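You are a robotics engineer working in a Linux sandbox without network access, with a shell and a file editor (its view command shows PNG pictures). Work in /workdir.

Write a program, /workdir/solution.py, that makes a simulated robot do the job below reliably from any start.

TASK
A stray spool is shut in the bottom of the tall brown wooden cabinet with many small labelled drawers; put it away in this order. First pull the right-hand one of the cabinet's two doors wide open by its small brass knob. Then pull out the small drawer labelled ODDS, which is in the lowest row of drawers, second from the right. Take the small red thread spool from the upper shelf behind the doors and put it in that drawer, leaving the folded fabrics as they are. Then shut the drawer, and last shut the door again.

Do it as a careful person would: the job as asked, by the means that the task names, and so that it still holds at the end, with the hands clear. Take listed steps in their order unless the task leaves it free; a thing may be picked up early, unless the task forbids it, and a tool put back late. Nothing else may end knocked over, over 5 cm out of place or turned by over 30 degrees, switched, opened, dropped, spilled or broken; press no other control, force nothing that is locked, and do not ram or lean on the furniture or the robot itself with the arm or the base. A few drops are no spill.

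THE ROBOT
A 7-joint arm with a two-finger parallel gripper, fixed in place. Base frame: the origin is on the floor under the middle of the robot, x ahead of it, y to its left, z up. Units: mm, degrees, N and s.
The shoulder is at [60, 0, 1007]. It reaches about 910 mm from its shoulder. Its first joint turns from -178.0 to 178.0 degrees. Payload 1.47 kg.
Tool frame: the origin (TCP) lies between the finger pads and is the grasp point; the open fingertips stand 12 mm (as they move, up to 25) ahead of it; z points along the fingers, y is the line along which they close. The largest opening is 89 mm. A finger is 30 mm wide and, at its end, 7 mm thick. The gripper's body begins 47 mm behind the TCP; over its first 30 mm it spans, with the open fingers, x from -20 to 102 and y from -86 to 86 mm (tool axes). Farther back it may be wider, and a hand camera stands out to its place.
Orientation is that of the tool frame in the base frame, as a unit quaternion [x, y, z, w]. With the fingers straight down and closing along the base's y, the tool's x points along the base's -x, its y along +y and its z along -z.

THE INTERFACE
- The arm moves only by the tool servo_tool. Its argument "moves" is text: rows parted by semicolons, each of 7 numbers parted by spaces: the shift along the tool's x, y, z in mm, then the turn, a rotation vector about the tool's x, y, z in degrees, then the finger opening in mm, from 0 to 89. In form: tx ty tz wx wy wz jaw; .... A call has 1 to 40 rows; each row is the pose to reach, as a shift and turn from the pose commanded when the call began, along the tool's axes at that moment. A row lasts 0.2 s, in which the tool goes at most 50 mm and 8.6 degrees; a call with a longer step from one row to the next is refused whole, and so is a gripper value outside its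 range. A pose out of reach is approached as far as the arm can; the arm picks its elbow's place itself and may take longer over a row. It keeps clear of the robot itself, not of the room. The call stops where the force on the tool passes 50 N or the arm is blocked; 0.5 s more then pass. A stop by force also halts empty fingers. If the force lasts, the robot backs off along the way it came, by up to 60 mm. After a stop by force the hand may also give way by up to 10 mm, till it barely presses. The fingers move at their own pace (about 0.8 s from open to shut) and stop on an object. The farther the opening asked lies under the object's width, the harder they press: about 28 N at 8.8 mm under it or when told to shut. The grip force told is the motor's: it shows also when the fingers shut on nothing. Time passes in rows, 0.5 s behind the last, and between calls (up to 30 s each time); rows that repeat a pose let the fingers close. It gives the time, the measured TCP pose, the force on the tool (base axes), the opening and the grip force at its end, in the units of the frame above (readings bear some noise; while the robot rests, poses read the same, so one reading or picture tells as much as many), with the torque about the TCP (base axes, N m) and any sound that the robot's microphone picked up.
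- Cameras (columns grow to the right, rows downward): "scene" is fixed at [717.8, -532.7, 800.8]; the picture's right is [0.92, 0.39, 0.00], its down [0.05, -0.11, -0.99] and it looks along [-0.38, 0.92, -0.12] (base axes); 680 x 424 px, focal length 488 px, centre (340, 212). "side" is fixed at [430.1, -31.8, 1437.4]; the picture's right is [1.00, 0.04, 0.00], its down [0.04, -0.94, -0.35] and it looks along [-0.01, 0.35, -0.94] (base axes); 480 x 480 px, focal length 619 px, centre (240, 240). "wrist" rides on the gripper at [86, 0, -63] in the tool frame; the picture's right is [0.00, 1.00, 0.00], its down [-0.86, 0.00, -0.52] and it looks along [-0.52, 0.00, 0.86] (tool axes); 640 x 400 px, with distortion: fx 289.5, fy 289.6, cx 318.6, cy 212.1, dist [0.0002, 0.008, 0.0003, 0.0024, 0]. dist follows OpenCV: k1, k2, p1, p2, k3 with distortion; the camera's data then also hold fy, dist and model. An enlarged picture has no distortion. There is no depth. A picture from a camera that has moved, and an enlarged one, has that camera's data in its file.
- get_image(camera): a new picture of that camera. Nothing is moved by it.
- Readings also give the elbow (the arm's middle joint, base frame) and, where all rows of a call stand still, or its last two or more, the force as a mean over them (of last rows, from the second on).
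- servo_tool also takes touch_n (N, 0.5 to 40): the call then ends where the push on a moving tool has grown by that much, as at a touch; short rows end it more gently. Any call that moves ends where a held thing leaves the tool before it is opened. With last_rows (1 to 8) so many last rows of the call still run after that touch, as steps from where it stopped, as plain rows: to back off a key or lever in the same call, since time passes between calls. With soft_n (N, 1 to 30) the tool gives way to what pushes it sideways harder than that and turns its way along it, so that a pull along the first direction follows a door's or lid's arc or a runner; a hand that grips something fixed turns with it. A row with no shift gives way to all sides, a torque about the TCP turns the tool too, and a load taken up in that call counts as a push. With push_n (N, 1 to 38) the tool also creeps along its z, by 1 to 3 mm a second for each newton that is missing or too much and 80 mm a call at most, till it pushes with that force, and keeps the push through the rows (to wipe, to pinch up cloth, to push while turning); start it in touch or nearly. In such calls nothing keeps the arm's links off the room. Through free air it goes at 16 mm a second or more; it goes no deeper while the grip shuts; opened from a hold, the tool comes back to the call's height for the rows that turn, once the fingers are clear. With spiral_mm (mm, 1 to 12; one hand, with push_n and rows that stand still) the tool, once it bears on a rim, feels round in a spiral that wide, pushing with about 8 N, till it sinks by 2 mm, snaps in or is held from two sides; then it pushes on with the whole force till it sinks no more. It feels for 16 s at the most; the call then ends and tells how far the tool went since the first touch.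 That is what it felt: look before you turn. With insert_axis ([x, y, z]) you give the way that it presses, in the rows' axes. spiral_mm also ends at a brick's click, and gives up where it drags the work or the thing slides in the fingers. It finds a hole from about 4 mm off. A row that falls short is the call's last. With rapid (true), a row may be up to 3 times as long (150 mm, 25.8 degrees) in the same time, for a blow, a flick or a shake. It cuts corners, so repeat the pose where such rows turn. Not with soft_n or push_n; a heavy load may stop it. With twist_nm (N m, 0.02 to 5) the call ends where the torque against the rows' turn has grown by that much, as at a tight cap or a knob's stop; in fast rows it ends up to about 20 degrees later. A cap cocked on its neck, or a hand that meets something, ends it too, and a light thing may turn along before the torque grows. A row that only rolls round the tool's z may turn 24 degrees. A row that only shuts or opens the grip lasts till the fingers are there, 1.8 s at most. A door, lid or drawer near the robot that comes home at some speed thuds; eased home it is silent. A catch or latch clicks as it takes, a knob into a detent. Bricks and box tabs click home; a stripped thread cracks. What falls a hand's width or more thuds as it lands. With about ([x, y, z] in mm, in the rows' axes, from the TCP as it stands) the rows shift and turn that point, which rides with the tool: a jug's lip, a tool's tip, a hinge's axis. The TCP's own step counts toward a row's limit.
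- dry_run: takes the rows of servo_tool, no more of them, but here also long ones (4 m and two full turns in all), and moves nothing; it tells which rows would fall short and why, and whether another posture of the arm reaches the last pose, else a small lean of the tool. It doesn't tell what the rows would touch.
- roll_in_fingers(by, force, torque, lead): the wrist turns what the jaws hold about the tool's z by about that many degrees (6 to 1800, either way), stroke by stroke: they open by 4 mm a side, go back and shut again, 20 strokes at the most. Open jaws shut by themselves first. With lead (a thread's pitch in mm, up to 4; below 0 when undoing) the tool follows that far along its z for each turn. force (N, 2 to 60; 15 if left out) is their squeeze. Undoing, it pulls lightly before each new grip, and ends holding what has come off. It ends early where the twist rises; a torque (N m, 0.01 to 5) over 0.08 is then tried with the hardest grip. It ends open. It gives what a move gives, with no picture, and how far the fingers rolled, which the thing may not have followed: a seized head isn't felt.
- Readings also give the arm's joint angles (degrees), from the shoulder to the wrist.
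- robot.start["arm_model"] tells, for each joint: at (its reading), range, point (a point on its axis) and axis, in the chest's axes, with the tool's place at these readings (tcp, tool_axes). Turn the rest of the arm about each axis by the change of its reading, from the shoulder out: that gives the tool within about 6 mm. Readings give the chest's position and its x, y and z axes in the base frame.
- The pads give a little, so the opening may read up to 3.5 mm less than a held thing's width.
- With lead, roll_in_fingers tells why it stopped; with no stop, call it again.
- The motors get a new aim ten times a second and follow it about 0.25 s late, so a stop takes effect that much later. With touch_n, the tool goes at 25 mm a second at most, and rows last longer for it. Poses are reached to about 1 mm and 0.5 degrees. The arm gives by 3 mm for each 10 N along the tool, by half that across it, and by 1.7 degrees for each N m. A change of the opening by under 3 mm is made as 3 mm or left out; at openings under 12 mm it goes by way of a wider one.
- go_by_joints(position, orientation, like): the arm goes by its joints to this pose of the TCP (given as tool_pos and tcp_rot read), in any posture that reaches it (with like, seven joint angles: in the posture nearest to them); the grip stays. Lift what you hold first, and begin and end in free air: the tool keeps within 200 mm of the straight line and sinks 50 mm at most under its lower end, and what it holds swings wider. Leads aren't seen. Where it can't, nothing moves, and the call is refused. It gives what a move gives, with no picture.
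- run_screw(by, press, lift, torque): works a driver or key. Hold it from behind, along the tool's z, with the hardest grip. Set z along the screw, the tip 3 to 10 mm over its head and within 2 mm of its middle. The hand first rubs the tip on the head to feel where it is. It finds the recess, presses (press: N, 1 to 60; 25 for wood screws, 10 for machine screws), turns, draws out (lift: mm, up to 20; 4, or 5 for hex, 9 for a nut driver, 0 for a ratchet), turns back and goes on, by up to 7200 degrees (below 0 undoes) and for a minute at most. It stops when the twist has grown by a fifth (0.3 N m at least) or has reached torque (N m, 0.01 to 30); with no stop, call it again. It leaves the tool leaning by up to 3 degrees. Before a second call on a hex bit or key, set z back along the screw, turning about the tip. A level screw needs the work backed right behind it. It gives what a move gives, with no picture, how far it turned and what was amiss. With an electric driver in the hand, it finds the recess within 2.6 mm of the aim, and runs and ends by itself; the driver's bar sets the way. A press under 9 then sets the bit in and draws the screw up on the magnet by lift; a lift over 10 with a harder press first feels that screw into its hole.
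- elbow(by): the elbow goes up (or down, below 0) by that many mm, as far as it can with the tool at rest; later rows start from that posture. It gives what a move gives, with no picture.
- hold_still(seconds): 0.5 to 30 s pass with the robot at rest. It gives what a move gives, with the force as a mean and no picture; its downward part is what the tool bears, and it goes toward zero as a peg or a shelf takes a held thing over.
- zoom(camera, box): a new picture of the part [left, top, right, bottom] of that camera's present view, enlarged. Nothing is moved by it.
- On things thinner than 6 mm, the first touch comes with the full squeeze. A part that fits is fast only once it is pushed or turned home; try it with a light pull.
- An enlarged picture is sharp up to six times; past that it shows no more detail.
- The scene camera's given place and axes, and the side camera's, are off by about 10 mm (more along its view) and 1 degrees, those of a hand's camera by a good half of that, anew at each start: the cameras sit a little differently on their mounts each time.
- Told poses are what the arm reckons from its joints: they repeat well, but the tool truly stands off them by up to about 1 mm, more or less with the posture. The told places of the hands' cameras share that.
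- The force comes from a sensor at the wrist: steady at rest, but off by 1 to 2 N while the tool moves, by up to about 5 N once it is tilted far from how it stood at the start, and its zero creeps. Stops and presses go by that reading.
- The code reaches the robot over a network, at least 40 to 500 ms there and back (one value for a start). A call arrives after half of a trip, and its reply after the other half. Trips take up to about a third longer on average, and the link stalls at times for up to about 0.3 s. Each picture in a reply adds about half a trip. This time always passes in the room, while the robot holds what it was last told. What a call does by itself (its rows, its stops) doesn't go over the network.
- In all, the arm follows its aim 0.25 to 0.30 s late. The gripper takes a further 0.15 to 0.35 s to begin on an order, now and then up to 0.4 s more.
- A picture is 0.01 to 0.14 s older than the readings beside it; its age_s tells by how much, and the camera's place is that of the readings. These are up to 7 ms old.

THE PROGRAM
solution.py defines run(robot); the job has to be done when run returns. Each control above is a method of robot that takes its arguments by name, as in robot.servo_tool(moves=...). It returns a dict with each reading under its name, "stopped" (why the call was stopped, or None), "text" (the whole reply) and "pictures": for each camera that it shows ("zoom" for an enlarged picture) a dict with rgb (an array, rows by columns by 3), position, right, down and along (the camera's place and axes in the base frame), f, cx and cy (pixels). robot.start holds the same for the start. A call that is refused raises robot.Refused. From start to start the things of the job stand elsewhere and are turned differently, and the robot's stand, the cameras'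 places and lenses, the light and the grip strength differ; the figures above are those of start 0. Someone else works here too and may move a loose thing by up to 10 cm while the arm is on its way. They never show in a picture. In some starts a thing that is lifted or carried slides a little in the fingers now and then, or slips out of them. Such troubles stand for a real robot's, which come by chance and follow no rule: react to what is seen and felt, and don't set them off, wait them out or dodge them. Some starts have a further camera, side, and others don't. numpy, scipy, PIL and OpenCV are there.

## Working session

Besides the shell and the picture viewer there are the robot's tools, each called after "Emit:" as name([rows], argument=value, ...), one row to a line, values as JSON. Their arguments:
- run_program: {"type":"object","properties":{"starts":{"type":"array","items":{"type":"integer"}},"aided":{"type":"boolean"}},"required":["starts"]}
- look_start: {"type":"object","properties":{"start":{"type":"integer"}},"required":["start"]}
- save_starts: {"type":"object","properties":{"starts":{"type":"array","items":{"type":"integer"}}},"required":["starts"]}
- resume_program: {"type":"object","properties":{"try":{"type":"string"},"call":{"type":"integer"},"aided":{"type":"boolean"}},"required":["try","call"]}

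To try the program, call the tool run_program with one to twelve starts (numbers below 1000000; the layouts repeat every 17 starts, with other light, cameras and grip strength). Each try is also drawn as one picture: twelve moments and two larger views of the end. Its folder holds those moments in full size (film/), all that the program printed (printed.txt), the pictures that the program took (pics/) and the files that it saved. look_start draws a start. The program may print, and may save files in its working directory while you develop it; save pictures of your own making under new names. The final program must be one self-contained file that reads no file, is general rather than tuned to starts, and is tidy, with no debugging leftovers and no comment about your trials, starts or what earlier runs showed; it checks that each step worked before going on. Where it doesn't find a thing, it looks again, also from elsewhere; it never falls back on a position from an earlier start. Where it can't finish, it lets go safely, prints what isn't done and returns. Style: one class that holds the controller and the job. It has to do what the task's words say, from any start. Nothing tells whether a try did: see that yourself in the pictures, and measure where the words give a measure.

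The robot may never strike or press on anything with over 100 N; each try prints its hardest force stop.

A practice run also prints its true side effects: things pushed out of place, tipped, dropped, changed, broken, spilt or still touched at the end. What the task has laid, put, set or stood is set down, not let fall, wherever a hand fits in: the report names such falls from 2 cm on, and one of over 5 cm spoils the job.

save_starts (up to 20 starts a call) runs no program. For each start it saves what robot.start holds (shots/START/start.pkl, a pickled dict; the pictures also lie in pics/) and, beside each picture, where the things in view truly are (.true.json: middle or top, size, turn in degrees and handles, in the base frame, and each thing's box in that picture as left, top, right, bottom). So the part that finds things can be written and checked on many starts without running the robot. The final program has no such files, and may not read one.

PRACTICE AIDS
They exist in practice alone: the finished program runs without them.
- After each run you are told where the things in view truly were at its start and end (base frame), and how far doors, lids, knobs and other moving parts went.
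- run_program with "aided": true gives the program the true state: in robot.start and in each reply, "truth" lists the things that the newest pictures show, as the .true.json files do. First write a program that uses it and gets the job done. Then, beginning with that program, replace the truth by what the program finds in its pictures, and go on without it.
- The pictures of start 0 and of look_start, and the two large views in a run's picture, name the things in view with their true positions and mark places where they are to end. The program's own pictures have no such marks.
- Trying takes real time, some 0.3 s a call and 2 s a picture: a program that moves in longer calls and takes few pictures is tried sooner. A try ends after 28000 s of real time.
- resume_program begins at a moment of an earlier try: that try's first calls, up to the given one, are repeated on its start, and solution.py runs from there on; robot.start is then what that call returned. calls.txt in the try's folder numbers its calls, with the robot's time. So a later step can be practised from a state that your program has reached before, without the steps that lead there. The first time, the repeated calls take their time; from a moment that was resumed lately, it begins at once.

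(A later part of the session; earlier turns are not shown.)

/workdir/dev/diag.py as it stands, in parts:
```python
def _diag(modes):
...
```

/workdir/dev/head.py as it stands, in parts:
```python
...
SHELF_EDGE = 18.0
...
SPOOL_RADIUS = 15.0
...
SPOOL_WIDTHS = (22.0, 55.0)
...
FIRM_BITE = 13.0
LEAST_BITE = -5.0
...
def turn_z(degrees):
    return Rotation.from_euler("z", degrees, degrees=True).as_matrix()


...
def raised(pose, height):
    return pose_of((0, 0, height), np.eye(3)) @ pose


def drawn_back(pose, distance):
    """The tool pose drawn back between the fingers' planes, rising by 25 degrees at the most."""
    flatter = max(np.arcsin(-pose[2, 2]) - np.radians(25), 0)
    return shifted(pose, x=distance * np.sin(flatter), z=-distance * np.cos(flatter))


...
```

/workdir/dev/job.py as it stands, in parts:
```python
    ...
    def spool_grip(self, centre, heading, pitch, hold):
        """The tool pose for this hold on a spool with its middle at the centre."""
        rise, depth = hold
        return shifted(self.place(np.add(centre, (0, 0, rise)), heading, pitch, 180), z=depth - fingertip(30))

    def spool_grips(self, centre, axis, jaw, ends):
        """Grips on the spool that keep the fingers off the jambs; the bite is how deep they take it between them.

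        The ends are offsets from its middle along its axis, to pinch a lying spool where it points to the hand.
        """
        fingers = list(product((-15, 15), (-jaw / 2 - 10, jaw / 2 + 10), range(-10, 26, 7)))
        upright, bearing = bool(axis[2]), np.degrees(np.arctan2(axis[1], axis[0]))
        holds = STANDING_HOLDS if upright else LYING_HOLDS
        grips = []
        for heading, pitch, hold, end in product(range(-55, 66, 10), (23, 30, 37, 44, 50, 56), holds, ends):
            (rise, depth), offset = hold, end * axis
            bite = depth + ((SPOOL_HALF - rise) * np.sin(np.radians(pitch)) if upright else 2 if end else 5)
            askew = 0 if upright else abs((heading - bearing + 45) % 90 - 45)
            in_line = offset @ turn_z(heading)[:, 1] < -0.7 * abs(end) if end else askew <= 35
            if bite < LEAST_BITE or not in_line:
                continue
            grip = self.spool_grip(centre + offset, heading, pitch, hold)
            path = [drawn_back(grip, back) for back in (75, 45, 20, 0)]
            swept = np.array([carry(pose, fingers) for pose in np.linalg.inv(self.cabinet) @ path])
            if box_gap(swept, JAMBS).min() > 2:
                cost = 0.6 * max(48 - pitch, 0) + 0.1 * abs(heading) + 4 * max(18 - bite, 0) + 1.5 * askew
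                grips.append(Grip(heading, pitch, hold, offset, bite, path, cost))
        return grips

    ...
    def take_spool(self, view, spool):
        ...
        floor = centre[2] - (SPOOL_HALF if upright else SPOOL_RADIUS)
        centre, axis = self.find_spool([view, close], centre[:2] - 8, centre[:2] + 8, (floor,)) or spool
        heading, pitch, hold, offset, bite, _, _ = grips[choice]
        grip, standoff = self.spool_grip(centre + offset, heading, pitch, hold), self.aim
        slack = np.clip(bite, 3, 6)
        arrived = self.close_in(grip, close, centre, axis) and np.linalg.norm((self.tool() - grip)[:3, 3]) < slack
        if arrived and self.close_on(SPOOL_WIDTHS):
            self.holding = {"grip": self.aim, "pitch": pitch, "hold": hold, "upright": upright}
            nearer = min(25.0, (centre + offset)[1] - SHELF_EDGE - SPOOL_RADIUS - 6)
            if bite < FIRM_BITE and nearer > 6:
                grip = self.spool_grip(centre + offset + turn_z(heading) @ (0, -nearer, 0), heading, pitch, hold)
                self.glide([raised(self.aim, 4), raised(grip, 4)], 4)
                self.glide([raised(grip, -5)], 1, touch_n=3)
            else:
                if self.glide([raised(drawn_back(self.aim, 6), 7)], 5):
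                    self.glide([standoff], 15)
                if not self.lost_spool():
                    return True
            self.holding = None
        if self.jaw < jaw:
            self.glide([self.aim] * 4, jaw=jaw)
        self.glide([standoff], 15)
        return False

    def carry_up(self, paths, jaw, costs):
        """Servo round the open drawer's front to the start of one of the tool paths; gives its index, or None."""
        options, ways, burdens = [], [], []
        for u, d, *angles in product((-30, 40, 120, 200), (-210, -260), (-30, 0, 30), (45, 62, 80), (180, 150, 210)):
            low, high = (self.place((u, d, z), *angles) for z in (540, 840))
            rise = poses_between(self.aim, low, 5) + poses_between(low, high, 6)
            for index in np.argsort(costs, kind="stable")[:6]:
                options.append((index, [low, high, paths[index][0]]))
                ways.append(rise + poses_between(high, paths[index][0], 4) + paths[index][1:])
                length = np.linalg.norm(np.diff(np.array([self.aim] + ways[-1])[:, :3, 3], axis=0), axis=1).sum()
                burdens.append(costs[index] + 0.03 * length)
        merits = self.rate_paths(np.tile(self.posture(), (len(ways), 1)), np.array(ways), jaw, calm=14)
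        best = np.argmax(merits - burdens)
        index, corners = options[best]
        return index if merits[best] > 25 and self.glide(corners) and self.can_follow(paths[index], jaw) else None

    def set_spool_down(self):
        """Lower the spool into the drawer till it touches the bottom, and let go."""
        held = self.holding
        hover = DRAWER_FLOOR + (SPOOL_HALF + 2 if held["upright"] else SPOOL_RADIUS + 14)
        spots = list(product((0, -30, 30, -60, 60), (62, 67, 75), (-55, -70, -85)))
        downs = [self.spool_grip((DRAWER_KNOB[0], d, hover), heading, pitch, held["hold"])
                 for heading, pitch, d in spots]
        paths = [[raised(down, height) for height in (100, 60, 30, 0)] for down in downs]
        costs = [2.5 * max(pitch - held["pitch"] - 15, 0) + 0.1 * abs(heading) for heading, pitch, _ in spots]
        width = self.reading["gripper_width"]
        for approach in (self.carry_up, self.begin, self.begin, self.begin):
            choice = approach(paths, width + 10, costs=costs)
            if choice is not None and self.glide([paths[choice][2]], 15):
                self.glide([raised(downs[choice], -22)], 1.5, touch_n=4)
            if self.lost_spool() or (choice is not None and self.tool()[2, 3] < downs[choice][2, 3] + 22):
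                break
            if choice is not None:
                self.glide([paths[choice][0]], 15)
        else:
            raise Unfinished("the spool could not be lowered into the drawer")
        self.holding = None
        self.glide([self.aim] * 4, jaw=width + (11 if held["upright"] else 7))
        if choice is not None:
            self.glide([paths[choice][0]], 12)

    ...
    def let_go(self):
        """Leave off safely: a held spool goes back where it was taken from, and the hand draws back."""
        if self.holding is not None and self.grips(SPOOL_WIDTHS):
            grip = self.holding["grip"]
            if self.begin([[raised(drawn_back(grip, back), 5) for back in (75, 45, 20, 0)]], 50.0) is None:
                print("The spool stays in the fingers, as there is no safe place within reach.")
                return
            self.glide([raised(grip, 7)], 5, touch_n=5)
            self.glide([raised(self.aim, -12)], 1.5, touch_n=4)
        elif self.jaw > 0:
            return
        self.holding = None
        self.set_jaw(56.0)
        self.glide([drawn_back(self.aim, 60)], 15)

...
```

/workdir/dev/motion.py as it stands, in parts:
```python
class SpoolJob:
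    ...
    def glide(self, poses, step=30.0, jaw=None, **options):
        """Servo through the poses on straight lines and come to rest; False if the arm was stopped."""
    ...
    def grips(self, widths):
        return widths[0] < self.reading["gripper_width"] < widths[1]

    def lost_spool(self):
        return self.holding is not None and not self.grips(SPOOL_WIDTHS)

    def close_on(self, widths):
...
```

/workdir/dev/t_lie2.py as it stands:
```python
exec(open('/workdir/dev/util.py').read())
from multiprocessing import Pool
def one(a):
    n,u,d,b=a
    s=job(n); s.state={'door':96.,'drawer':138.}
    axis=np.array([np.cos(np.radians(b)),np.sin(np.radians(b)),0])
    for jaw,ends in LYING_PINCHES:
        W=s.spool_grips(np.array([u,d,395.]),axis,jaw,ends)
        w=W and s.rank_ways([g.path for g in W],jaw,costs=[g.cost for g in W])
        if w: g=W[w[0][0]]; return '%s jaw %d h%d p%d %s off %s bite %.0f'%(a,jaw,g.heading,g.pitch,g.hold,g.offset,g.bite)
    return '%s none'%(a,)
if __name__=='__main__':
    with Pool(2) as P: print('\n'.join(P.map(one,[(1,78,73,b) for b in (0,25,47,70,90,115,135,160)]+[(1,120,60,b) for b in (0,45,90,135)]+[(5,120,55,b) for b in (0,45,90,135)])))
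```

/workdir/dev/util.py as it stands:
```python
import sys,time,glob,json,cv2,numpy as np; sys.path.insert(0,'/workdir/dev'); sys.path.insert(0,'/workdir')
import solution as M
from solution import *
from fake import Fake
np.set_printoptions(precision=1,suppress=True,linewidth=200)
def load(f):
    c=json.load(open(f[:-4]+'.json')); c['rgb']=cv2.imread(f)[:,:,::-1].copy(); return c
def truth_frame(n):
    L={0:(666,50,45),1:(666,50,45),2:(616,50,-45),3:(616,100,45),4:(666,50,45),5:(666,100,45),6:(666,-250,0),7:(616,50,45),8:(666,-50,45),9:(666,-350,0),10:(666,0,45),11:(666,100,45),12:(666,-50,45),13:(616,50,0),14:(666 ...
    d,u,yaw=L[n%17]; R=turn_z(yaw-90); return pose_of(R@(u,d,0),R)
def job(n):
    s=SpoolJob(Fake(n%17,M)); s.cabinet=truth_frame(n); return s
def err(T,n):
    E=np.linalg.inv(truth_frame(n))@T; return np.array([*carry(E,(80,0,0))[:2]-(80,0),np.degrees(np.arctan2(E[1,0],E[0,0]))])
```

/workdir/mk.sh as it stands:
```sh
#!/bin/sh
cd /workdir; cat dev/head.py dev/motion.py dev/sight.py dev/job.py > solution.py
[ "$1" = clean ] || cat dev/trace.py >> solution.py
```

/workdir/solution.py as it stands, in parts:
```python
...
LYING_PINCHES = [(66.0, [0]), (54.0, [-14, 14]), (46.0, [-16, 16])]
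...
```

Emit:
run_program(starts=[2,13,7])

```text
start 2: the program ran to its end; ended at 367 s after 206 calls; force stops 0; side effects: none; picture: runs/031_start2/film.png
truly, at the start (base frame, mm): button cabinet right door middle [300.0, -583.0, 381.0], turned to 0.0 degrees (shut 0.0, open 100.0); odds drawer middle [371.0, -611.0, 728.0], slid to 0.0 (shut 0.0, open 144.0); snaps drawer middle [286.0, -696.0, 898.0], slid to 0.0 (shut 0.0, open 144.0); tabs drawer middle [286.0, -696.0, 813.0], slid to 0.0 (shut 0.0, open 144.0); cream large button drawer middle [286.0, -696.0, 983.0], slid to 0.0 (shut 0.0, open 144.0); thimbles drawer middle [371.0, -611.0, 898.0], slid to 0.0 (shut 0.0, open 144.0); tapes drawer middle [371.0, -611.0, 813.0], slid to 0.0 (shut 0.0, open 144.0); mends drawer middle [286.0, -696.0, 728.0], slid to 0.0 (shut 0.0, open 144.0); beige large button drawer middle [371.0, -611.0, 983.0], slid to 0.0 (shut 0.0, open 144.0); teal large button drawer middle [286.0, -696.0, 1068.0], slid to 0.0 (shut 0.0, open 144.0); green large button drawer middle [371.0, -611.0, 1068.0], slid to 0.0 (shut 0.0, open 144.0)
truly, at the end (base frame, mm): button cabinet right door middle [300.0, -583.0, 381.0], turned to 0.0 degrees (shut 0.0, open 100.0); odds drawer middle [371.0, -611.0, 728.0], slid to 0.1 (shut 0.0, open 144.0); chalk drawer middle [456.0, -526.0, 813.0], slid to 0.0 (shut 0.0, open 144.0); black large button drawer middle [456.0, -526.0, 898.0], slid to 0.0 (shut 0.0, open 144.0); tapes drawer middle [371.0, -611.0, 813.0], slid to 0.0 (shut 0.0, open 144.0); thimbles drawer middle [371.0, -611.0, 898.0], slid to 0.0 (shut 0.0, open 144.0); spares drawer middle [456.0, -526.0, 728.0], slid to 0.0 (shut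 0.0, open 144.0); brown large button drawer middle [456.0, -526.0, 983.0], slid to 0.0 (shut 0.0, open 144.0); blanks drawer middle [540.0, -441.0, 813.0], slid to 0.0 (shut 0.0, open 144.0); grey large button drawer middle [540.0, -441.0, 898.0], slid to 0.0 (shut 0.0, open 144.0); beige large button drawer middle [371.0, -611.0, 983.0], slid to 0.0 (shut 0.0, open 144.0); spools drawer middle [540.0, -441.0, 728.0], slid to 0.0 (shut 0.0, open 144.0); purple large button drawer middle [540.0, -441.0, 983.0], slid to 0.0 (shut 0.0, open 144.0); yellow large button drawer middle [456.0, -526.0, 1068.0], slid to 0.0 (shut 0.0, open 144.0); tabs drawer middle [286.0, -696.0, 813.0], slid to 0.0 (shut 0.0, open 144.0); snaps drawer middle [286.0, -696.0, 898.0], slid to 0.0 (shut 0.0, open 144.0)
truly, parts that move: button cabinet right door turns from 0 (shut) to 100 (open) degrees: 0 at the start, 0 to 96.5 on the way, 0 at the end; odds drawer slides from 0 (shut) to 144 (open) mm: 0 at the start, 0 to 137.9 on the way, 0.1 at the end; snaps drawer slides from 0 (shut) to 144 (open) mm: 0 at the start, 0 to 0 on the way, 0 at the end; tabs drawer slides from 0 (shut) to 144 (open) mm: 0 at the start, 0 to 0 on the way, 0 at the end; cream large button drawer slides from 0 (shut) to 144 (open) mm: 0 at the start, 0 to 0 on the way, 0 at the end; thimbles drawer slides from 0 (shut) to 144 (open) mm: 0 at the start, 0 to 0 on the way, 0 at the end; tapes drawer slides from 0 (shut) to 144 (open) mm: 0 at the start, 0 to 0 on the way, 0 at the end; mends drawer slides from 0 (shut) to 144 (open) mm: 0 at the start, 0 to 0 on the way, 0 at the end
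The spool is in the drawer ODDS; the drawer and the door are shut.

start 13: the program ran to its end; ended at 358 s after 223 calls; force stops 0; side effects: none; picture: runs/031_start13/film.png
truly, at the start (base frame, mm): button cabinet right door middle [624.0, -200.0, 381.0], turned to 0.0 degrees (shut 0.0, open 100.0); odds drawer middle [694.0, -170.0, 728.0], slid to 0.0 (shut 0.0, open 144.0); white large button drawer middle [694.0, 190.0, 898.0], slid to 0.0 (shut 0.0, open 144.0); bobbins drawer middle [694.0, 190.0, 813.0], slid to 0.0 (shut 0.0, open 144.0); grey large button drawer middle [694.0, 70.0, 898.0], slid to 0.0 (shut 0.0, open 144.0); blanks drawer middle [694.0, 70.0, 813.0], slid to 0.0 (shut 0.0, open 144.0); blue large button drawer middle [694.0, 190.0, 983.0], slid to 0.0 (shut 0.0, open 144.0); floss drawer middle [694.0, 190.0, 728.0], slid to 0.0 (shut 0.0, open 144.0); purple large button drawer middle [694.0, 70.0, 983.0], slid to 0.0 (shut 0.0, open 144.0); spools drawer middle [694.0, 70.0, 728.0], slid to 0.0 (shut 0.0, open 144.0); pink large button drawer middle [694.0, 190.0, 1068.0], slid to 0.0 (shut 0.0, open 144.0); black large button drawer middle [694.0, -50.0, 898.0], slid to 0.0 (shut 0.0, open 144.0); chalk drawer middle [694.0, -50.0, 813.0], slid to 0.0 (shut 0.0, open 144.0); orange large button drawer middle [694.0, 70.0, 1068.0], slid to 0.0 (shut 0.0, open 144.0); brown large button drawer middle [694.0, -50.0, 983.0], slid to 0.0 (shut 0.0, open 144.0); spares drawer middle [694.0, -50.0, 728.0], slid to 0.0 (shut 0.0, open 144.0)
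truly, at the end (base frame, mm): button cabinet right door middle [624.0, -200.0, 381.0], turned to 0.0 degrees (shut 0.0, open 100.0); odds drawer middle [694.0, -170.0, 728.0], slid to -0.0 (shut 0.0, open 144.0); chalk drawer middle [694.0, -50.0, 813.0], slid to 0.0 (shut 0.0, open 144.0); black large button drawer middle [694.0, -50.0, 898.0], slid to 0.0 (shut 0.0, open 144.0); tapes drawer middle [694.0, -170.0, 813.0], slid to 0.0 (shut 0.0, open 144.0); thimbles drawer middle [694.0, -170.0, 898.0], slid to 0.0 (shut 0.0, open 144.0); spares drawer middle [694.0, -50.0, 728.0], slid to 0.0 (shut 0.0, open 144.0); brown large button drawer middle [694.0, -50.0, 983.0], slid to 0.0 (shut 0.0, open 144.0); blanks drawer middle [694.0, 70.0, 813.0], slid to 0.0 (shut 0.0, open 144.0); grey large button drawer middle [694.0, 70.0, 898.0], slid to 0.0 (shut 0.0, open 144.0); beige large button drawer middle [694.0, -170.0, 983.0], slid to 0.0 (shut 0.0, open 144.0); spools drawer middle [694.0, 70.0, 728.0], slid to 0.0 (shut 0.0, open 144.0); purple large button drawer middle [694.0, 70.0, 983.0], slid to 0.0 (shut 0.0, open 144.0); yellow large button drawer middle [694.0, -50.0, 1068.0], slid to 0.0 (shut 0.0, open 144.0); tabs drawer middle [694.0, -290.0, 813.0], slid to 0.0 (shut 0.0, open 144.0); snaps drawer middle [694.0, -290.0, 898.0], slid to 0.0 (shut 0.0, open 144.0)
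truly, parts that move: button cabinet right door turns from 0 (shut) to 100 (open) degrees: 0 at the start, 0 to 94.9 on the way, 0 at the end; odds drawer slides from 0 (shut) to 144 (open) mm: 0 at the start, 0 to 138.5 on the way, -0 at the end; white large button drawer slides from 0 (shut) to 144 (open) mm: 0 at the start, 0 to 0 on the way, 0 at the end; bobbins drawer slides from 0 (shut) to 144 (open) mm: 0 at the start, 0 to 0 on the way, 0 at the end; grey large button drawer slides from 0 (shut) to 144 (open) mm: 0 at the start, 0 to 0 on the way, 0 at the end; blanks drawer slides from 0 (shut) to 144 (open) mm: 0 at the start, 0 to 0 on the way, 0 at the end; blue large button drawer slides from 0 (shut) to 144 (open) mm: 0 at the start, 0 to 0 on the way, 0 at the end; floss drawer slides from 0 (shut) to 144 (open) mm: 0 at the start, 0 to 0 on the way, 0 at the end
The spool is in the drawer ODDS; the drawer and the door are shut.

start 7: the program ran to its end; ended at 272 s after 199 calls; force stops 0; side effects: spool red on the floor; spool red was dropped, not set down; small plastic thread spool was let fall 40 cm into its place; picture: runs/031_start7/film.png
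truly, at the start (base frame, mm): button cabinet right door middle [583.0, 300.0, 381.0], turned to 0.0 degrees (shut 0.0, open 100.0); odds drawer middle [611.0, 371.0, 728.0], slid to 0.0 (shut 0.0, open 144.0); cream large button drawer middle [696.0, 286.0, 983.0], slid to 0.0 (shut 0.0, open 144.0); snaps drawer middle [696.0, 286.0, 898.0], slid to 0.0 (shut 0.0, open 144.0); teal large button drawer middle [696.0, 286.0, 1068.0], slid to 0.0 (shut 0.0, open 144.0); tabs drawer middle [696.0, 286.0, 813.0], slid to 0.0 (shut 0.0, open 144.0); beige large button drawer middle [611.0, 371.0, 983.0], slid to 0.0 (shut 0.0, open 144.0); thimbles drawer middle [611.0, 371.0, 898.0], slid to 0.0 (shut 0.0, open 144.0); red large button drawer middle [696.0, 286.0, 1153.0], slid to 0.0 (shut 0.0, open 144.0); green large button drawer middle [611.0, 371.0, 1068.0], slid to 0.0 (shut 0.0, open 144.0); tapes drawer middle [611.0, 371.0, 813.0], slid to 0.0 (shut 0.0, open 144.0)
truly, at the end (base frame, mm): button cabinet right door middle [583.0, 78.0, 381.0], turned to 96.2 degrees (shut 0.0, open 100.0); odds drawer middle [513.0, 273.0, 728.0], slid to 138.4 (shut 0.0, open 144.0); small plastic thread spool middle [596.0, 263.0, 22.0], turned -124.0 degrees; inside of the odds drawer top [531.0, 291.0, 709.0], turned -45.0 degrees; tapes drawer middle [611.0, 371.0, 813.0], slid to 0.0 (shut 0.0, open 144.0); thimbles drawer middle [611.0, 371.0, 898.0], slid to 0.0 (shut 0.0, open 144.0); tabs drawer middle [696.0, 286.0, 813.0], slid to 0.0 (shut 0.0, open 144.0); chalk drawer middle [526.0, 456.0, 813.0], slid to 0.0 (shut 0.0, open 144.0); snaps drawer middle [696.0, 286.0, 898.0], slid to 0.0 (shut 0.0, open 144.0); black large button drawer middle [526.0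, 456.0, 898.0], slid to 0.0 (shut 0.0, open 144.0); beige large button drawer middle [611.0, 371.0, 983.0], slid to 0.0 (shut 0.0, open 144.0); mends drawer middle [696.0, 286.0, 728.0], slid to 0.0 (shut 0.0, open 144.0); spares drawer middle [526.0, 456.0, 728.0], slid to 0.0 (shut 0.0, open 144.0); cream large button drawer middle [696.0, 286.0, 983.0], slid to 0.0 (shut 0.0, open 144.0); brown large button drawer middle [526.0, 456.0, 983.0], slid to 0.0 (shut 0.0, open 144.0); green large button drawer middle [611.0, 371.0, 1068.0], slid to 0.0 (shut 0.0, open 144.0)
truly, parts that move: button cabinet right door turns from 0 (shut) to 100 (open) degrees: 0 at the start, 0 to 96.4 on the way, 96.2 at the end; odds drawer slides from 0 (shut) to 144 (open) mm: 0 at the start, 0 to 138.4 on the way, 138.4 at the end; cream large button drawer slides from 0 (shut) to 144 (open) mm: 0 at the start, 0 to 0 on the way, 0 at the end; snaps drawer slides from 0 (shut) to 144 (open) mm: 0 at the start, 0 to 0 on the way, 0 at the end; teal large button drawer slides from 0 (shut) to 144 (open) mm: 0 at the start, 0 to 0 on the way, 0 at the end; tabs drawer slides from 0 (shut) to 144 (open) mm: 0 at the start, 0 to 0 on the way, 0 at the end; beige large button drawer slides from 0 (shut) to 144 (open) mm: 0 at the start, 0 to 0 on the way, 0 at the end; thimbles drawer slides from 0 (shut) to 144 (open) mm: 0 at the start, 0 to 0 on the way, 0 at the end
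Stopped, as the spool is neither on the shelf nor in the drawer. Not done: put the spool in the drawer; shut the drawer; shut the door; stand clear and check that both are shut.
```

```bash
cd /workdir; for n in 7 2 13; do echo == $n; grep -v "joints OFF" runs/031_start$n/log.txt | sed -n '/DIAG lay/,$p' | grep -E "DIAG|find_spool|WATCH|take_spool|set_spool|in_drawer|stopped|heard|w (2[0-9]|3[0-9]|4[0-5]|[0-9])\.|carry" | cut -c1-190 | head -48; done
```

```text
== 7
DIAG lay 30 144 63
 113.7 glide pos [155.7  34.3 432.6] h0 p37 F [ 0.4 -0.9 -0.1] w 30.8 q [17, 95, 12, 65, 149, 30, 50] gap 39  
 116.5 glide pos [155.8  34.7 421.1] h0 p37 F [ 0.7 -0.7  0.8] w 30.8 q [18, 98, 12, 61, 148, 29, 51] gap 27 stopped in row 10: the force on the tool changed by as much  
 138.1 glide pos [119.3 -34.8 735.9] h1 p35 F [-1.1 -1.   0. ] w 20.1 q [22, 32, 6, 127, 155, 34, 8] gap 17  
 140.2 glide pos [ 119.4 -104.1  735.9] h1 p35 F [-3.  -0.3  0.3] w 20.1 q [19, 25, 5, 140, 153, 41, 6] gap 85  
 142.4 glide pos [ 119.5 -173.2  736. ] h1 p35 F [-3.6  0.1  0.6] w 20.1 q [15, 19, 2, 153, 149, 48, 5] gap 85  
 152.8 find_spool [170.   40.4 395. ] [-0.8  0.5  0. ] score 0.82
 172.7 find_spool [170.6  40.8 395. ] [-0.8  0.6  0. ] score 0.72
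 172.7 find_spool [170.4  40.4 395. ] [-0.8  0.5  0. ] score 0.76
 172.7 spool_score WATCH 0.72 at [ 0. -0.  0.]
 175.1 spool_score WATCH 0.73 at [ 0. -0.  0.]
 177.1 spool_score WATCH 0.74 at [ 0. -0.  0.]
 179.1 spool_score WATCH 0.75 at [ 0. -0.  0.]
 181.0 spool_score WATCH 0.74 at [ 0. -0.  0.]
 183.0 spool_score WATCH 0.67 at [ 0. -0.  0.]
 187.2 glide pos [184.8  21.  420.8] h15 p56 F [-1.6 -2.5  4.3] w 33.1 q [-2, 105, 34, 67, -10, -5, 116] gap 23  
 193.9 glide pos [202.5 -45.  450.7] h15 p56 F [ 0.3 -0.7 -0.1] w 54.0 q [-13, 95, 31, 90, -11, -13, 113] gap 2  ['heard: thud']
 195.1 take_spool -> False
 200.5 find_spool None
 204.9 find_spool None
 210.6 find_spool None
 215.3 find_spool None
 271.6 spool_in_drawer -> False
== 2
DIAG lay 30 144 15
 137.6 glide pos [126.   31.3 434.4] h-0 p37 F [ 0.6 -0.7  0. ] w 30.4 q [-77, 97, 13, 59, 137, 27, 58] gap 42  
 140.8 glide pos [126.5  32.3 421.7] h-0 p37 F [ 0.5 -0.5  0.4] w 30.4 q [-76, 101, 12, 54, 136, 26, 60] gap 29 stopped in row 11: the force on the tool changed by as much  
 165.7 glide pos [120.5 -35.7 736.3] h0 p35 F [ 3.1 -0.6 -0.3] w 20.0 q [-81, 36, 10, 120, 140, 31, 14] gap 18  
 168.1 glide pos [ 120.5 -104.4  736. ] h0 p35 F [ 1.8  0.1 -0.4] w 20.0 q [-85, 29, 8, 133, 138, 38, 12] gap 85  
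 170.4 glide pos [ 120.  -173.4  736.1] h0 p35 F [ 0.4  0.1 -0.3] w 20.0 q [-89, 23, 4, 144, 133, 45, 10] gap 85  
 181.5 find_spool [141.4  58.6 395. ] [-1.   0.3  0. ] score 0.81
 202.4 find_spool [142.  59. 395.] [-1.   0.3  0. ] score 0.79
 202.4 find_spool [141.8  58.6 395. ] [-1.   0.3  0. ] score 0.79
 202.4 spool_score WATCH 0.79 at [-0.  0.  0.]
 205.4 spool_score WATCH 0.73 at [-0.  0.  0.]
 207.9 spool_score WATCH 0.74 at [-0.  0.  0.]
 210.4 spool_score WATCH 0.75 at [-0.  0.  0.]
 213.1 spool_score WATCH 0.72 at [2. 4. 0.]
 215.6 spool_score WATCH 0.76 at [2. 4. 0.]
 221.3 glide pos [139.2  49.6 412.5] h-15 p50 F [ 0.4 -0.2 -0.3] w 45.3 q [-74, 115, 22, 45, 2, -17, 148] gap 23  
 223.1 glide pos [137.5  44.2 421.6] h-15 p50 F [ 0.2 -0.1 -0.2] w 45.3 q [-76, 110, 21, 53, 2, -21, 148] gap 25  
 225.3 glide pos [121.6 -15.9 444.3] h-15 p50 F [ 0.2 -0.2 -0.2] w 45.3 q [-83, 98, 19, 81, -2, -36, 150] gap 24  
 225.3 take_spool -> True
 225.3 carry_up -> None
 247.6 begin 1 pos [120.  -77.2 856.6] h0 p62 F [ 0.1 -0.2 -0.5] w 43.9 q [-108, 14, 39, 134, 18, 11, 136] gap 41   fk 1.0
 249.9 glide pos [120.  -76.6 787.5] h-1 p62 F [ 0.2 -0.1 -0.5] w 43.9 q [-102, 26, 33, 134, 15, -1, 135] gap 34  
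 257.0 glide pos [119.3 -75.8 746.8] h-0 p62 F [ 0.3 -0.3  0.7] w 43.9 q [-99, 33, 30, 132, 15, -6, 133] gap 3 stopped in row 30: the force on the tool changed by as much  
 262.6 set_spool_down -> None
 271.5 spool_in_drawer -> True
 293.4 glide pos [ 119.9 -173.   736.7] h0 p35 F [ 1.3 -0.4 -0.5] w 20.0 q [-142, 59, 42, 152, -28, -42, 127] gap 18  
 295.8 glide pos [ 120.4 -112.2  736.9] h0 p35 F [ 3.8 -0.9  0.5] w 20.0 q [-131, 60, 44, 143, -20, -41, 129] gap -15  
 298.2 glide pos [120.6 -51.1 736.9] h-0 p35 F [ 3.7 -0.8 -0.5] w 20.0 q [-122, 62, 45, 134, -13, -38, 129] gap -15  
 300.8 glide pos [120.8 -39.2 736.8] h-0 p35 F [ 5.1 -1.2  0.3] w 20.0 q [-120, 63, 45, 132, -12, -38, 129] gap 7  
 305.0 glide pos [120.7 -35.6 736.7] h-0 p35 F [ 3.6 -1.8  0.4] w 20.0 q [-120, 63, 45, 131, -12, -37, 129] gap 4 stopped in row 16: the force on the tool changed by as much  
 330.8 glide pos [ 357.4 -255.5  564.3] h96 p65 F [ 0.8 -2.7 -0.6] w 23.7 q [-124, 81, 33, 64, -28, 66, 36] gap 10  
 333.2 glide pos [ 287.4 -261.5  564.4] h81 p65 F [ 1.3 -2.6 -0.6] w 23.7 q [-132, 71, 34, 92, -27, 47, 54] gap -37  
 335.6 glide pos [ 217.9 -248.8  564.4] h65 p65 F [ 0.8 -3.  -0.5] w 23.7 q [-133, 66, 32, 111, -26, 28, 71] gap -37  
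 337.9 glide pos [ 155.6 -218.1  564.4] h50 p65 F [-0.3 -2.3 -0.4] w 23.7 q [-126, 63, 29, 122, -20, 10, 86] gap -38  
 340.4 glide pos [ 102.9 -172.2  564.1] h34 p65 F [-0.4 -2.3 -0.8] w 23.7 q [-113, 62, 27, 127, -10, -8, 101] gap -38  
 342.8 glide pos [  64.4 -113.1  564.2] h18 p65 F [ 0.3 -1.3 -0.5] w 23.7 q [-97, 63, 26, 124, 5, -18, 114] gap -37  
 345.2 glide pos [ 43.2 -47.2 564.1] h3 p65 F [ 0.3 -1.2  0.2] w 23.7 q [-80, 65, 22, 115, 18, -20, 129] gap -39  
 347.8 glide pos [ 41.3 -34.8 564.2] h1 p65 F [ 0.9 -0.4 -0.6] w 23.7 q [-77, 65, 20, 112, 22, -20, 130] gap 2  
 353.0 glide pos [ 40.4 -29.4 563.8] h-2 p65 F [ 1.1 -0.7 -0.6] w 23.7 q [-75, 65, 19, 111, 24, -20, 131] gap -4 stopped in row 20: the force on the tool changed by as much  
== 13
DIAG lay 30 144 111
 149.9 glide pos [ 99.4  34.1 433.1] h0 p37 F [ 0.1 -0.1  0. ] w 29.5 q [-32, 93, 15, 71, 152, 32, 42] gap 40  
 153.1 glide pos [100.7  34.9 420.3] h0 p37 F [0.1 0.  0.7] w 29.5 q [-31, 96, 15, 68, 150, 32, 43] gap 27 stopped in row 12: the force on the tool changed by as much  
 174.4 glide pos [119.3 -33.9 736.1] h1 p35 F [-2.1 -0.4  0.4] w 20.0 q [-34, 32, 10, 127, 148, 34, 8] gap 16  
 176.6 glide pos [ 119.8 -103.2  736.1] h1 p35 F [-1.   0.1  0.2] w 20.0 q [-37, 25, 8, 140, 145, 41, 7] gap 84  
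 178.8 glide pos [ 120.5 -171.8  735.9] h1 p35 F [1.7 0.8 0. ] w 20.0 q [-41, 20, 5, 152, 140, 47, 6] gap 83  
 188.9 find_spool [116.6  61.4 395. ] [ 1. -0. -0.] score 0.84
 210.2 find_spool [113.6  66.  395. ] [1.  0.1 0. ] score 0.68
 210.2 find_spool [115.6  61.4 395. ] [1. 0. 0.] score 0.74
 210.2 spool_score WATCH 0.67 at [-0. -2.  0.]
 212.7 spool_score WATCH 0.68 at [-0.  6.  0.]
 214.9 spool_score WATCH 0.66 at [-0.  6.  0.]
 216.9 spool_score WATCH 0.68 at [-0. -2.  0.]
 219.0 spool_score WATCH 0.70 at [-0. -2.  0.]
 221.1 spool_score WATCH 0.73 at [-0.  6.  0.]
 225.7 glide pos [116.2  52.  412. ] h5 p50 F [ 0.  -0.1  0. ] w 45.2 q [-41, 111, 29, 61, -27, -17, 145] gap 25  
 227.4 glide pos [116.3  46.5 421.5] h5 p50 F [-0.3  0.4 -0.1] w 45.2 q [-41, 108, 27, 66, -26, -20, 146] gap 21  
 229.4 glide pos [123.3 -15.9 443.4] h5 p50 F [-0.3  0.4 -0.1] w 45.2 q [-46, 98, 20, 87, -27, -31, 148] gap 27  
 229.4 take_spool -> True
 229.4 carry_up -> None
 248.3 begin 1 pos [118.7 -76.8 856.6] h0 p62 F [0. 0. 0.] w 44.0 q [-50, 7, 32, 140, 34, 9, 129] gap 41   fk 0.2
 250.4 glide pos [120.9 -76.1 787.7] h0 p62 F [-0.6  0.2  0.3] w 44.0 q [-52, 21, 35, 139, 38, -4, 121] gap 34  
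 257.1 glide pos [121.1 -75.5 748.2] h0 p62 F [-0.5  0.2  0.9] w 44.0 q [-53, 30, 37, 138, 37, -11, 118] gap 5 stopped in row 30: the force on the tool changed by as much  
 262.4 set_spool_down -> None
 270.9 spool_in_drawer -> True
 290.9 glide pos [ 120.3 -171.9  738.7] h-0 p45 F [-0.3  0.5  0.2] w 20.0 q [-141, -35, 118, 152, 136, 53, 41] gap 16  
 293.3 glide pos [ 119.5 -110.6  738.6] h-0 p45 F [-0.8  0.4  0.1] w 20.0 q [-143, -40, 123, 142, 137, 49, 48] gap -14  
 295.5 glide pos [119.1 -49.8 738.6] h-0 p45 F [-1.8 -0.4  0.2] w 20.0 q [-146, -45, 127, 131, 135, 45, 55] gap -15  
 297.9 glide pos [119.  -37.9 738.5] h-0 p45 F [-2.7 -0.4  0.6] w 20.0 q [-147, -46, 127, 129, 135, 44, 57] gap 7  
 301.8 glide pos [119.1 -33.7 738.5] h0 p45 F [-1.6 -0.4  0.1] w 20.0 q [-147, -46, 127, 128, 135, 44, 57] gap 4 stopped in row 15: the force on the tool changed by as much  
 327.0 glide pos [ 356.8 -252.1  564.3] h96 p60 F [-1.   3.6  0. ] w 23.5 q [-70, 72, 15, 76, -4, 61, 25] gap 9  
 329.2 glide pos [ 288.5 -258.6  564. ] h80 p60 F [0.5 5.3 0.2] w 23.5 q [-73, 62, 17, 101, 5, 42, 34] gap -32  
 331.5 glide pos [ 220.6 -247.4  564.1] h65 p60 F [ 1.6  3.4 -0.2] w 23.5 q [-75, 58, 21, 118, 15, 25, 40] gap -31  
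 333.8 glide pos [ 157.4 -218.1  564. ] h49 p60 F [1.9 2.2 0. ] w 23.5 q [-77, 60, 31, 129, 27, 5, 45] gap -31  
 336.1 glide pos [ 104.2 -173.   563.9] h34 p60 F [2.1 1.4 0.1] w 23.5 q [-78, 70, 42, 132, 35, -16, 53] gap -31  
 338.3 glide pos [  64.6 -115.6  563.9] h19 p60 F [ 0.8 -0.2 -0.1] w 23.5 q [-73, 83, 51, 128, 36, -36, 64] gap -30  
 341.4 glide pos [ 41.7 -49.  563.7] h4 p60 F [-1.7 -0.   1.7] w 23.5 q [-60, 91, 57, 115, 40, -48, 76] gap -31  
 344.0 glide pos [ 39.6 -38.  563.8] h1 p60 F [-2.7 -0.1  2.1] w 23.5 q [-58, 92, 57, 112, 41, -49, 78] gap 8  
 347.5 glide pos [ 38.9 -34.6 563.8] h0 p60 F [-1.7 -0.   2.5] w 23.5 q [-57, 92, 58, 111, 41, -49, 78] gap 8 stopped in row 14: the force on the tool changed by as much  
```

```bash
cd /workdir && awk '$1>=170 && $1<=196' runs/031_start7/log.txt | cut -c1-200; grep -n "" runs/031_start7/calls.txt | awk '$2>=170 && $2<=201' | head -30; ls runs/031_start7/pics/*wrist.png | tail -22 | xargs -n1 basename | tr '\n' ' '; ls runs/031_start7/film
```

```text
 171.0 joints OFF w 50.5 [202.9 -45.6 450.7] from [-9.0, 92.0, 25.0, 91.0, -12.0, -8.0, 118.0] like [-12.0, 95.0, 26.0, 87.0, -32.0, -13.0, 135.0] got [-13.0, 95.0, 30.0, 89.0, -14.0, -13.0, 116.0]  
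 172.7 glide pos [203.  -45.6 450.8] h15 p56 F [ 0.4 -0.6  0.1] w 54.3 q [-13, 95, 30, 89, -14, -13, 116] gap 2  
 172.7 begin 17 pos [203.  -45.6 450.8] h15 p56 F [ 0.4 -0.6  0.1] w 54.3 q [-13, 95, 30, 89, -14, -13, 116] gap 2   fk 0.9
 172.7 find_spool [170.6  40.8 395. ] [-0.8  0.6  0. ] score 0.72
 172.7 find_spool [170.4  40.4 395. ] [-0.8  0.5  0. ] score 0.76
 172.7 spool_score WATCH 0.72 at [ 0. -0.  0.]
 175.1 glide pos [198.4 -29.2 441.9] h15 p56 F [ 0.1 -0.7  0.1] w 54.3 q [-10, 97, 31, 84, -12, -12, 116] gap 4  
 175.1 spool_score WATCH 0.73 at [ 0. -0.  0.]
 177.1 glide pos [195.8 -18.9 437.4] h15 p56 F [-0.  -0.6  0.1] w 54.3 q [-8, 98, 31, 81, -12, -11, 116] gap 6  
 177.1 spool_score WATCH 0.74 at [ 0. -0.  0.]
 179.1 glide pos [193.2  -9.1 432.8] h15 p56 F [-0.  -0.6 -0.1] w 54.3 q [-7, 100, 31, 78, -11, -9, 116] gap 8  
 179.1 spool_score WATCH 0.75 at [ 0. -0.  0.]
 181.0 glide pos [191.2   0.8 428.3] h15 p56 F [ 0.1 -0.6 -0.1] w 54.3 q [-5, 102, 32, 74, -11, -8, 116] gap 9  
 181.0 spool_score WATCH 0.74 at [ 0. -0.  0.]
 183.0 glide pos [188.6  10.2 424.3] h15 p56 F [ 0.4 -0.5 -0.3] w 54.3 q [-3, 103, 32, 71, -10, -7, 116] gap 10  
 183.0 spool_score WATCH 0.67 at [ 0. -0.  0.]
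 185.4 glide pos [185.5  21.  418.5] h15 p56 F [ 0.1 -0.5 -0.1] w 54.3 q [-1, 105, 33, 66, -9, -5, 116] gap 16  
 187.2 glide pos [184.8  21.  420.8] h15 p56 F [-1.6 -2.5  4.3] w 33.1 q [-2, 105, 34, 67, -10, -5, 116] gap 23  
 189.5 glide pos [186.4  15.9 428.5] h15 p56 F [ 0.2 -0.9  0. ] w 19.4 q [-2, 103, 32, 70, -10, -7, 116] gap 23  
 191.5 glide pos [202.5 -45.1 450.7] h15 p56 F [ 0.4 -0.4 -0.5] w 19.4 q [-13, 95, 31, 90, -11, -13, 113] gap 13  
 193.9 glide pos [202.5 -45.  450.7] h15 p56 F [ 0.3 -0.7 -0.1] w 54.0 q [-13, 95, 31, 90, -11, -13, 113] gap 2  ['heard: thud']
 195.1 glide pos [202.5 -45.  450.7] h15 p56 F [ 0.2 -0.4  0. ] w 54.0 q [-13, 95, 31, 90, -11, -13, 113] gap 2  
 195.1 take_spool -> False
118:118 171.0 s go_by_joints
119:119 172.7 s servo_tool
120:120 173.0 s get_image
121:121 175.1 s servo_tool
122:122 175.4 s get_image
123:123 177.1 s servo_tool
124:124 177.4 s get_image
125:125 179.1 s servo_tool
126:126 179.3 s get_image
127:127 181.0 s servo_tool
128:128 181.3 s get_image
129:129 183.0 s servo_tool
130:130 183.3 s get_image
131:131 185.4 s servo_tool
132:132 187.2 s servo_tool
133:133 189.5 s servo_tool
134:134 191.5 s servo_tool
135:135 193.9 s servo_tool
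136:136 195.1 s servo_tool
137:137 196.8 s servo_tool
138:138 198.0 s go_by_joints
139:139 199.3 s go_by_joints
140:140 200.5 s go_by_joints
141:141 200.8 s get_image
081_wrist.png 083_wrist.png 085_wrist.png 088_wrist.png 090_wrist.png 114_wrist.png 124_wrist.png 129_wrist.png 146_wrist.png 149_wrist.png 151_wrist.png 153_wrist.png 155_wrist.png 158_wrist.png 170_wrist.png 175_wrist.png 180_wrist.png 184_wrist.png 199_wrist.png 209_wrist.png 217_wrist.png 234_wrist.png 00_0s.png
01_16s.png
02_38s.png
03_56s.png
04_73s.png
05_91s.png
06_117s.png
07_138s.png
08_164s.png
09_194s.png
10_242s.png
11_272s.png
```

```bash
cd /workdir && grep -h -i "left\|leaves" runs/0*/log.txt | cut -c1-230 | head; echo; grep -hE " w [0-9]\.[0-9]| w 1[0-8]\.[0-9]" runs/0*/log.txt | cut -c1-170 | head -20
```

```text
  98.1 glide pos [119.8 -78.3 805.2] h0 p62 F [ 0.3 -0.   0.1] w 0.0 q [-3, 41, 48, 102, 128, -28, 27] gap 43 stopped in row 4: the held thing left the tool; the commanded pose is now the measured one 
  98.6 glide pos [118.7 -75.5 783.4] h0 p62 F [-0.2  0.1  0.3] w 0.0 q [32, 36, -13, 102, -131, -24, -65] gap 36 stopped in row 6: the held thing left the tool; the commande 
 128.2 joints OFF w 0.0 [ 128.6 -197.9  352.6] from [7.0, 102.0, 30.0, 89.0, 13.0, -26.0, 106.0] like [9.0, 99.0, 15.0, 98.0, 12.0, -22.0, 111.0] got [7.0, 100.0, 23.0, 94.0, 16.0, -24.0, 105.0] the held thing left the tool; the c
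 128.2 hop FAILED pos [ 128.6 -197.9  352.6] h22 p72 F [ 1.6 -2.  -1. ] w 0.0 q [7, 100, 23, 94, 16, -24, 105] gap 89 the held thing left the tool; the commanded pose is now the  ['heard: thud']
 128.2 begin None pos [ 128.6 -197.9  352.6] h22 p72 F [ 1.6 -2.  -1. ] w 0.0 q [7, 100, 23, 94, 16, -24, 105] gap 89 the held thing left the tool; the commanded pose is now the  ['heard: thud'] fk 0.6
 137.8 glide pos [121.1 -77.2 786.5] h0 p62 F [-0.1  0.2  0.1] w 0.0 q [13, 26, 19, 131, 14, -2, 149] gap 38 stopped in row 6: the held thing left the tool; the commande 
 236.0 glide pos [120.  -76.5 786.3] h0 p62 F [ 0.1 -0.3 -0.3] w 31.5 q [2, 70, -81, 127, 109, 67, 92] gap 35 stopped in row 6: the held thing left the tool; the commande 

  98.1 glide pos [119.8 -78.3 805.2] h0 p62 F [ 0.3 -0.   0.1] w 0.0 q [-3, 41, 48, 102, 128, -28, 27] gap 43 stopped in row 4: the held thing left the tool; the commande
  98.6 glide pos [118.7 -75.5 783.4] h0 p62 F [-0.2  0.1  0.3] w 0.0 q [32, 36, -13, 102, -131, -24, -65] gap 36 stopped in row 6: the held thing left the tool; the comma
 128.2 joints OFF w 0.0 [ 128.6 -197.9  352.6] from [7.0, 102.0, 30.0, 89.0, 13.0, -26.0, 106.0] like [9.0, 99.0, 15.0, 98.0, 12.0, -22.0, 111.0] got [7.0, 100.0, 23.0, 9
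 128.2 hop FAILED pos [ 128.6 -197.9  352.6] h22 p72 F [ 1.6 -2.  -1. ] w 0.0 q [7, 100, 23, 94, 16, -24, 105] gap 89 the held thing left the tool; the commanded pose is 
 128.2 begin None pos [ 128.6 -197.9  352.6] h22 p72 F [ 1.6 -2.  -1. ] w 0.0 q [7, 100, 23, 94, 16, -24, 105] gap 89 the held thing left the tool; the commanded pose is 
 118.5 glide pos [147.8  45.1 424.4] h4 p50 F [-0.5 -0.1  0. ] w 0.0 q [27, 112, 29, 49, 5, -16, 132] gap 23  
 137.8 glide pos [121.1 -77.2 786.5] h0 p62 F [-0.1  0.2  0.1] w 0.0 q [13, 26, 19, 131, 14, -2, 149] gap 38 stopped in row 6: the held thing left the tool; the commande 
 122.8 glide pos [115.8  50.5 423.8] h5 p50 F [-0.   0.3  0.5] w 0.0 q [26, 114, 36, 43, 17, -12, 114] gap 14  
 123.3 glide pos [125.6  35.3 419.5] h-24 p50 F [-0.1 -0.6  0.1] w 0.0 q [50, 106, -20, 67, 13, -26, -152] gap 15  
 238.2 glide pos [119.3 -76.8 856.9] h-0 p62 F [-0.  -0.1 -0.2] w 0.0 q [5, 66, -90, 127, 98, 70, 97] gap 41  
 239.6 joints w 0.0 [119.9 -77.4 857. ] from [5.0, 66.0, -90.0, 127.0, 98.0, 70.0, 97.0] like [5.0, 66.0, -90.0, 127.0, 99.0, 70.0, 97.0] got [5.0, 63.0, -89.0, 127.0, 97
 239.6 begin None pos [119.9 -77.4 857. ] h-0 p62 F [ 0.3 -0.  -0.2] w 0.0 q [5, 63, -89, 127, 97, 68, 97] gap 41   fk 0.6
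```

```bash
cd /workdir && python - <<'EOF'
p='dev/motion.py'; s=open(p).read()
old='''        return self.holding is not None and not self.grips(SPOOL_WIDTHS)
'''
new='''        """Whether the fingers that held the spool have shut on nothing."""
        return self.holding is not None and self.reading["gripper_width"] < 2
'''
assert old in s; s=s.replace(old,new); open(p,'w').write(s)

p='dev/job.py'; s=open(p).read()
old=s[s.index("            nearer = min(25.0"):s.index("    def carry_up(")]
new='''            nearer = min(25.0, (centre + offset)[1] - SHELF_EDGE - SPOOL_RADIUS - 6)
            if bite < FIRM_BITE and nearer > 6:
                grip = self.spool_grip(centre + offset + turn_z(heading) @ (0, -nearer, 0), heading, pitch, hold)
                self.glide([raised(self.aim, 4), raised(grip, 4)], 4)
            elif self.glide([raised(drawn_back(self.aim, 6), 7)], 5) and self.grips(SPOOL_WIDTHS):
                self.glide([standoff], 15)
                if not self.lost_spool():
                    return True
                self.holding = None
                return False
            self.glide([raised(grip, 2), raised(grip, -5)], 1, touch_n=3)
            self.holding = None
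        if self.jaw < jaw:
            self.glide([self.aim] * 4, jaw=jaw)
        self.glide([standoff], 15)
        return False

'''
s=s.replace(old,new)
old='''            in_line = offset @ turn_z(heading)[:, 1] < -0.7 * abs(end) if end else askew <= 35
            if bite < LEAST_BITE or not in_line:
'''
new='''            if bite < LEAST_BITE or askew > 35 or offset @ turn_z(heading)[:, 1] > -0.7 * abs(end):
'''
assert old in s; s=s.replace(old,new)
old='''        width = self.reading["gripper_width"]
'''
new='''        width = max(self.reading["gripper_width"], 2 * SPOOL_RADIUS)
'''
assert old in s; s=s.replace(old,new)
old='''        if self.holding is not None and self.grips(SPOOL_WIDTHS):
'''
new='''        if self.holding is not None and not self.lost_spool():
'''
assert old in s; s=s.replace(old,new)
open(p,'w').write(s)
EOF
./mk.sh && awk 'length>120' dev/head.py dev/job.py dev/motion.py; OMP_NUM_THREADS=1 timeout 500 python dev/t_lie2.py
```

```text
(1, 78, 73, 0) none
(1, 78, 73, 25) none
(1, 78, 73, 47) none
(1, 78, 73, 70) jaw 54 h15 p30 (6, 6) off [ -4.8 -13.2  -0. ] bite 8
(1, 78, 73, 90) jaw 54 h5 p30 (6, 6) off [ -0. -14.  -0.] bite 8
(1, 78, 73, 115) jaw 54 h15 p37 (6, 6) off [  5.9 -12.7  -0. ] bite 8
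(1, 78, 73, 135) jaw 54 h15 p37 (6, 6) off [ 9.9 -9.9 -0. ] bite 8
(1, 78, 73, 160) none
(1, 120, 60, 0) jaw 66 h-5 p30 (6, 6) off [0. 0. 0.] bite 11
(1, 120, 60, 45) jaw 66 h-15 p30 (6, 6) off [0. 0. 0.] bite 11
(1, 120, 60, 90) jaw 66 h-5 p30 (6, 6) off [0. 0. 0.] bite 11
(1, 120, 60, 135) jaw 66 h-15 p30 (6, 6) off [-0.  0.  0.] bite 11
(5, 120, 55, 0) jaw 66 h-5 p30 (5, 2) off [0. 0. 0.] bite 7
(5, 120, 55, 45) jaw 66 h-25 p56 (5, 2) off [0. 0. 0.] bite 7
(5, 120, 55, 90) jaw 66 h-5 p30 (5, 2) off [0. 0. 0.] bite 7
(5, 120, 55, 135) jaw 66 h-25 p56 (5, 2) off [-0.  0.  0.] bite 7
```

```bash
cd /workdir && python - <<'EOF'
p='dev/job.py'; s=open(p).read()
new='''            in_line = offset @ turn_z(heading)[:, 1] < -0.7 * abs(end) if end else askew <= 35
            if bite < LEAST_BITE or not in_line:
'''
old='''            if bite < LEAST_BITE or askew > 35 or offset @ turn_z(heading)[:, 1] > -0.7 * abs(end):
'''
assert old in s; s=s.replace(old,new); open(p,'w').write(s)
EOF
./mk.sh && cat dev/diag.py >> solution.py && cat >> solution.py <<'EOF'
_diag(['lay'])
LYING_PINCHES[:] = LYING_PINCHES[1:] + LYING_PINCHES[:1]
EOF
python -c "import solution"
```

```text
(no output)
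```

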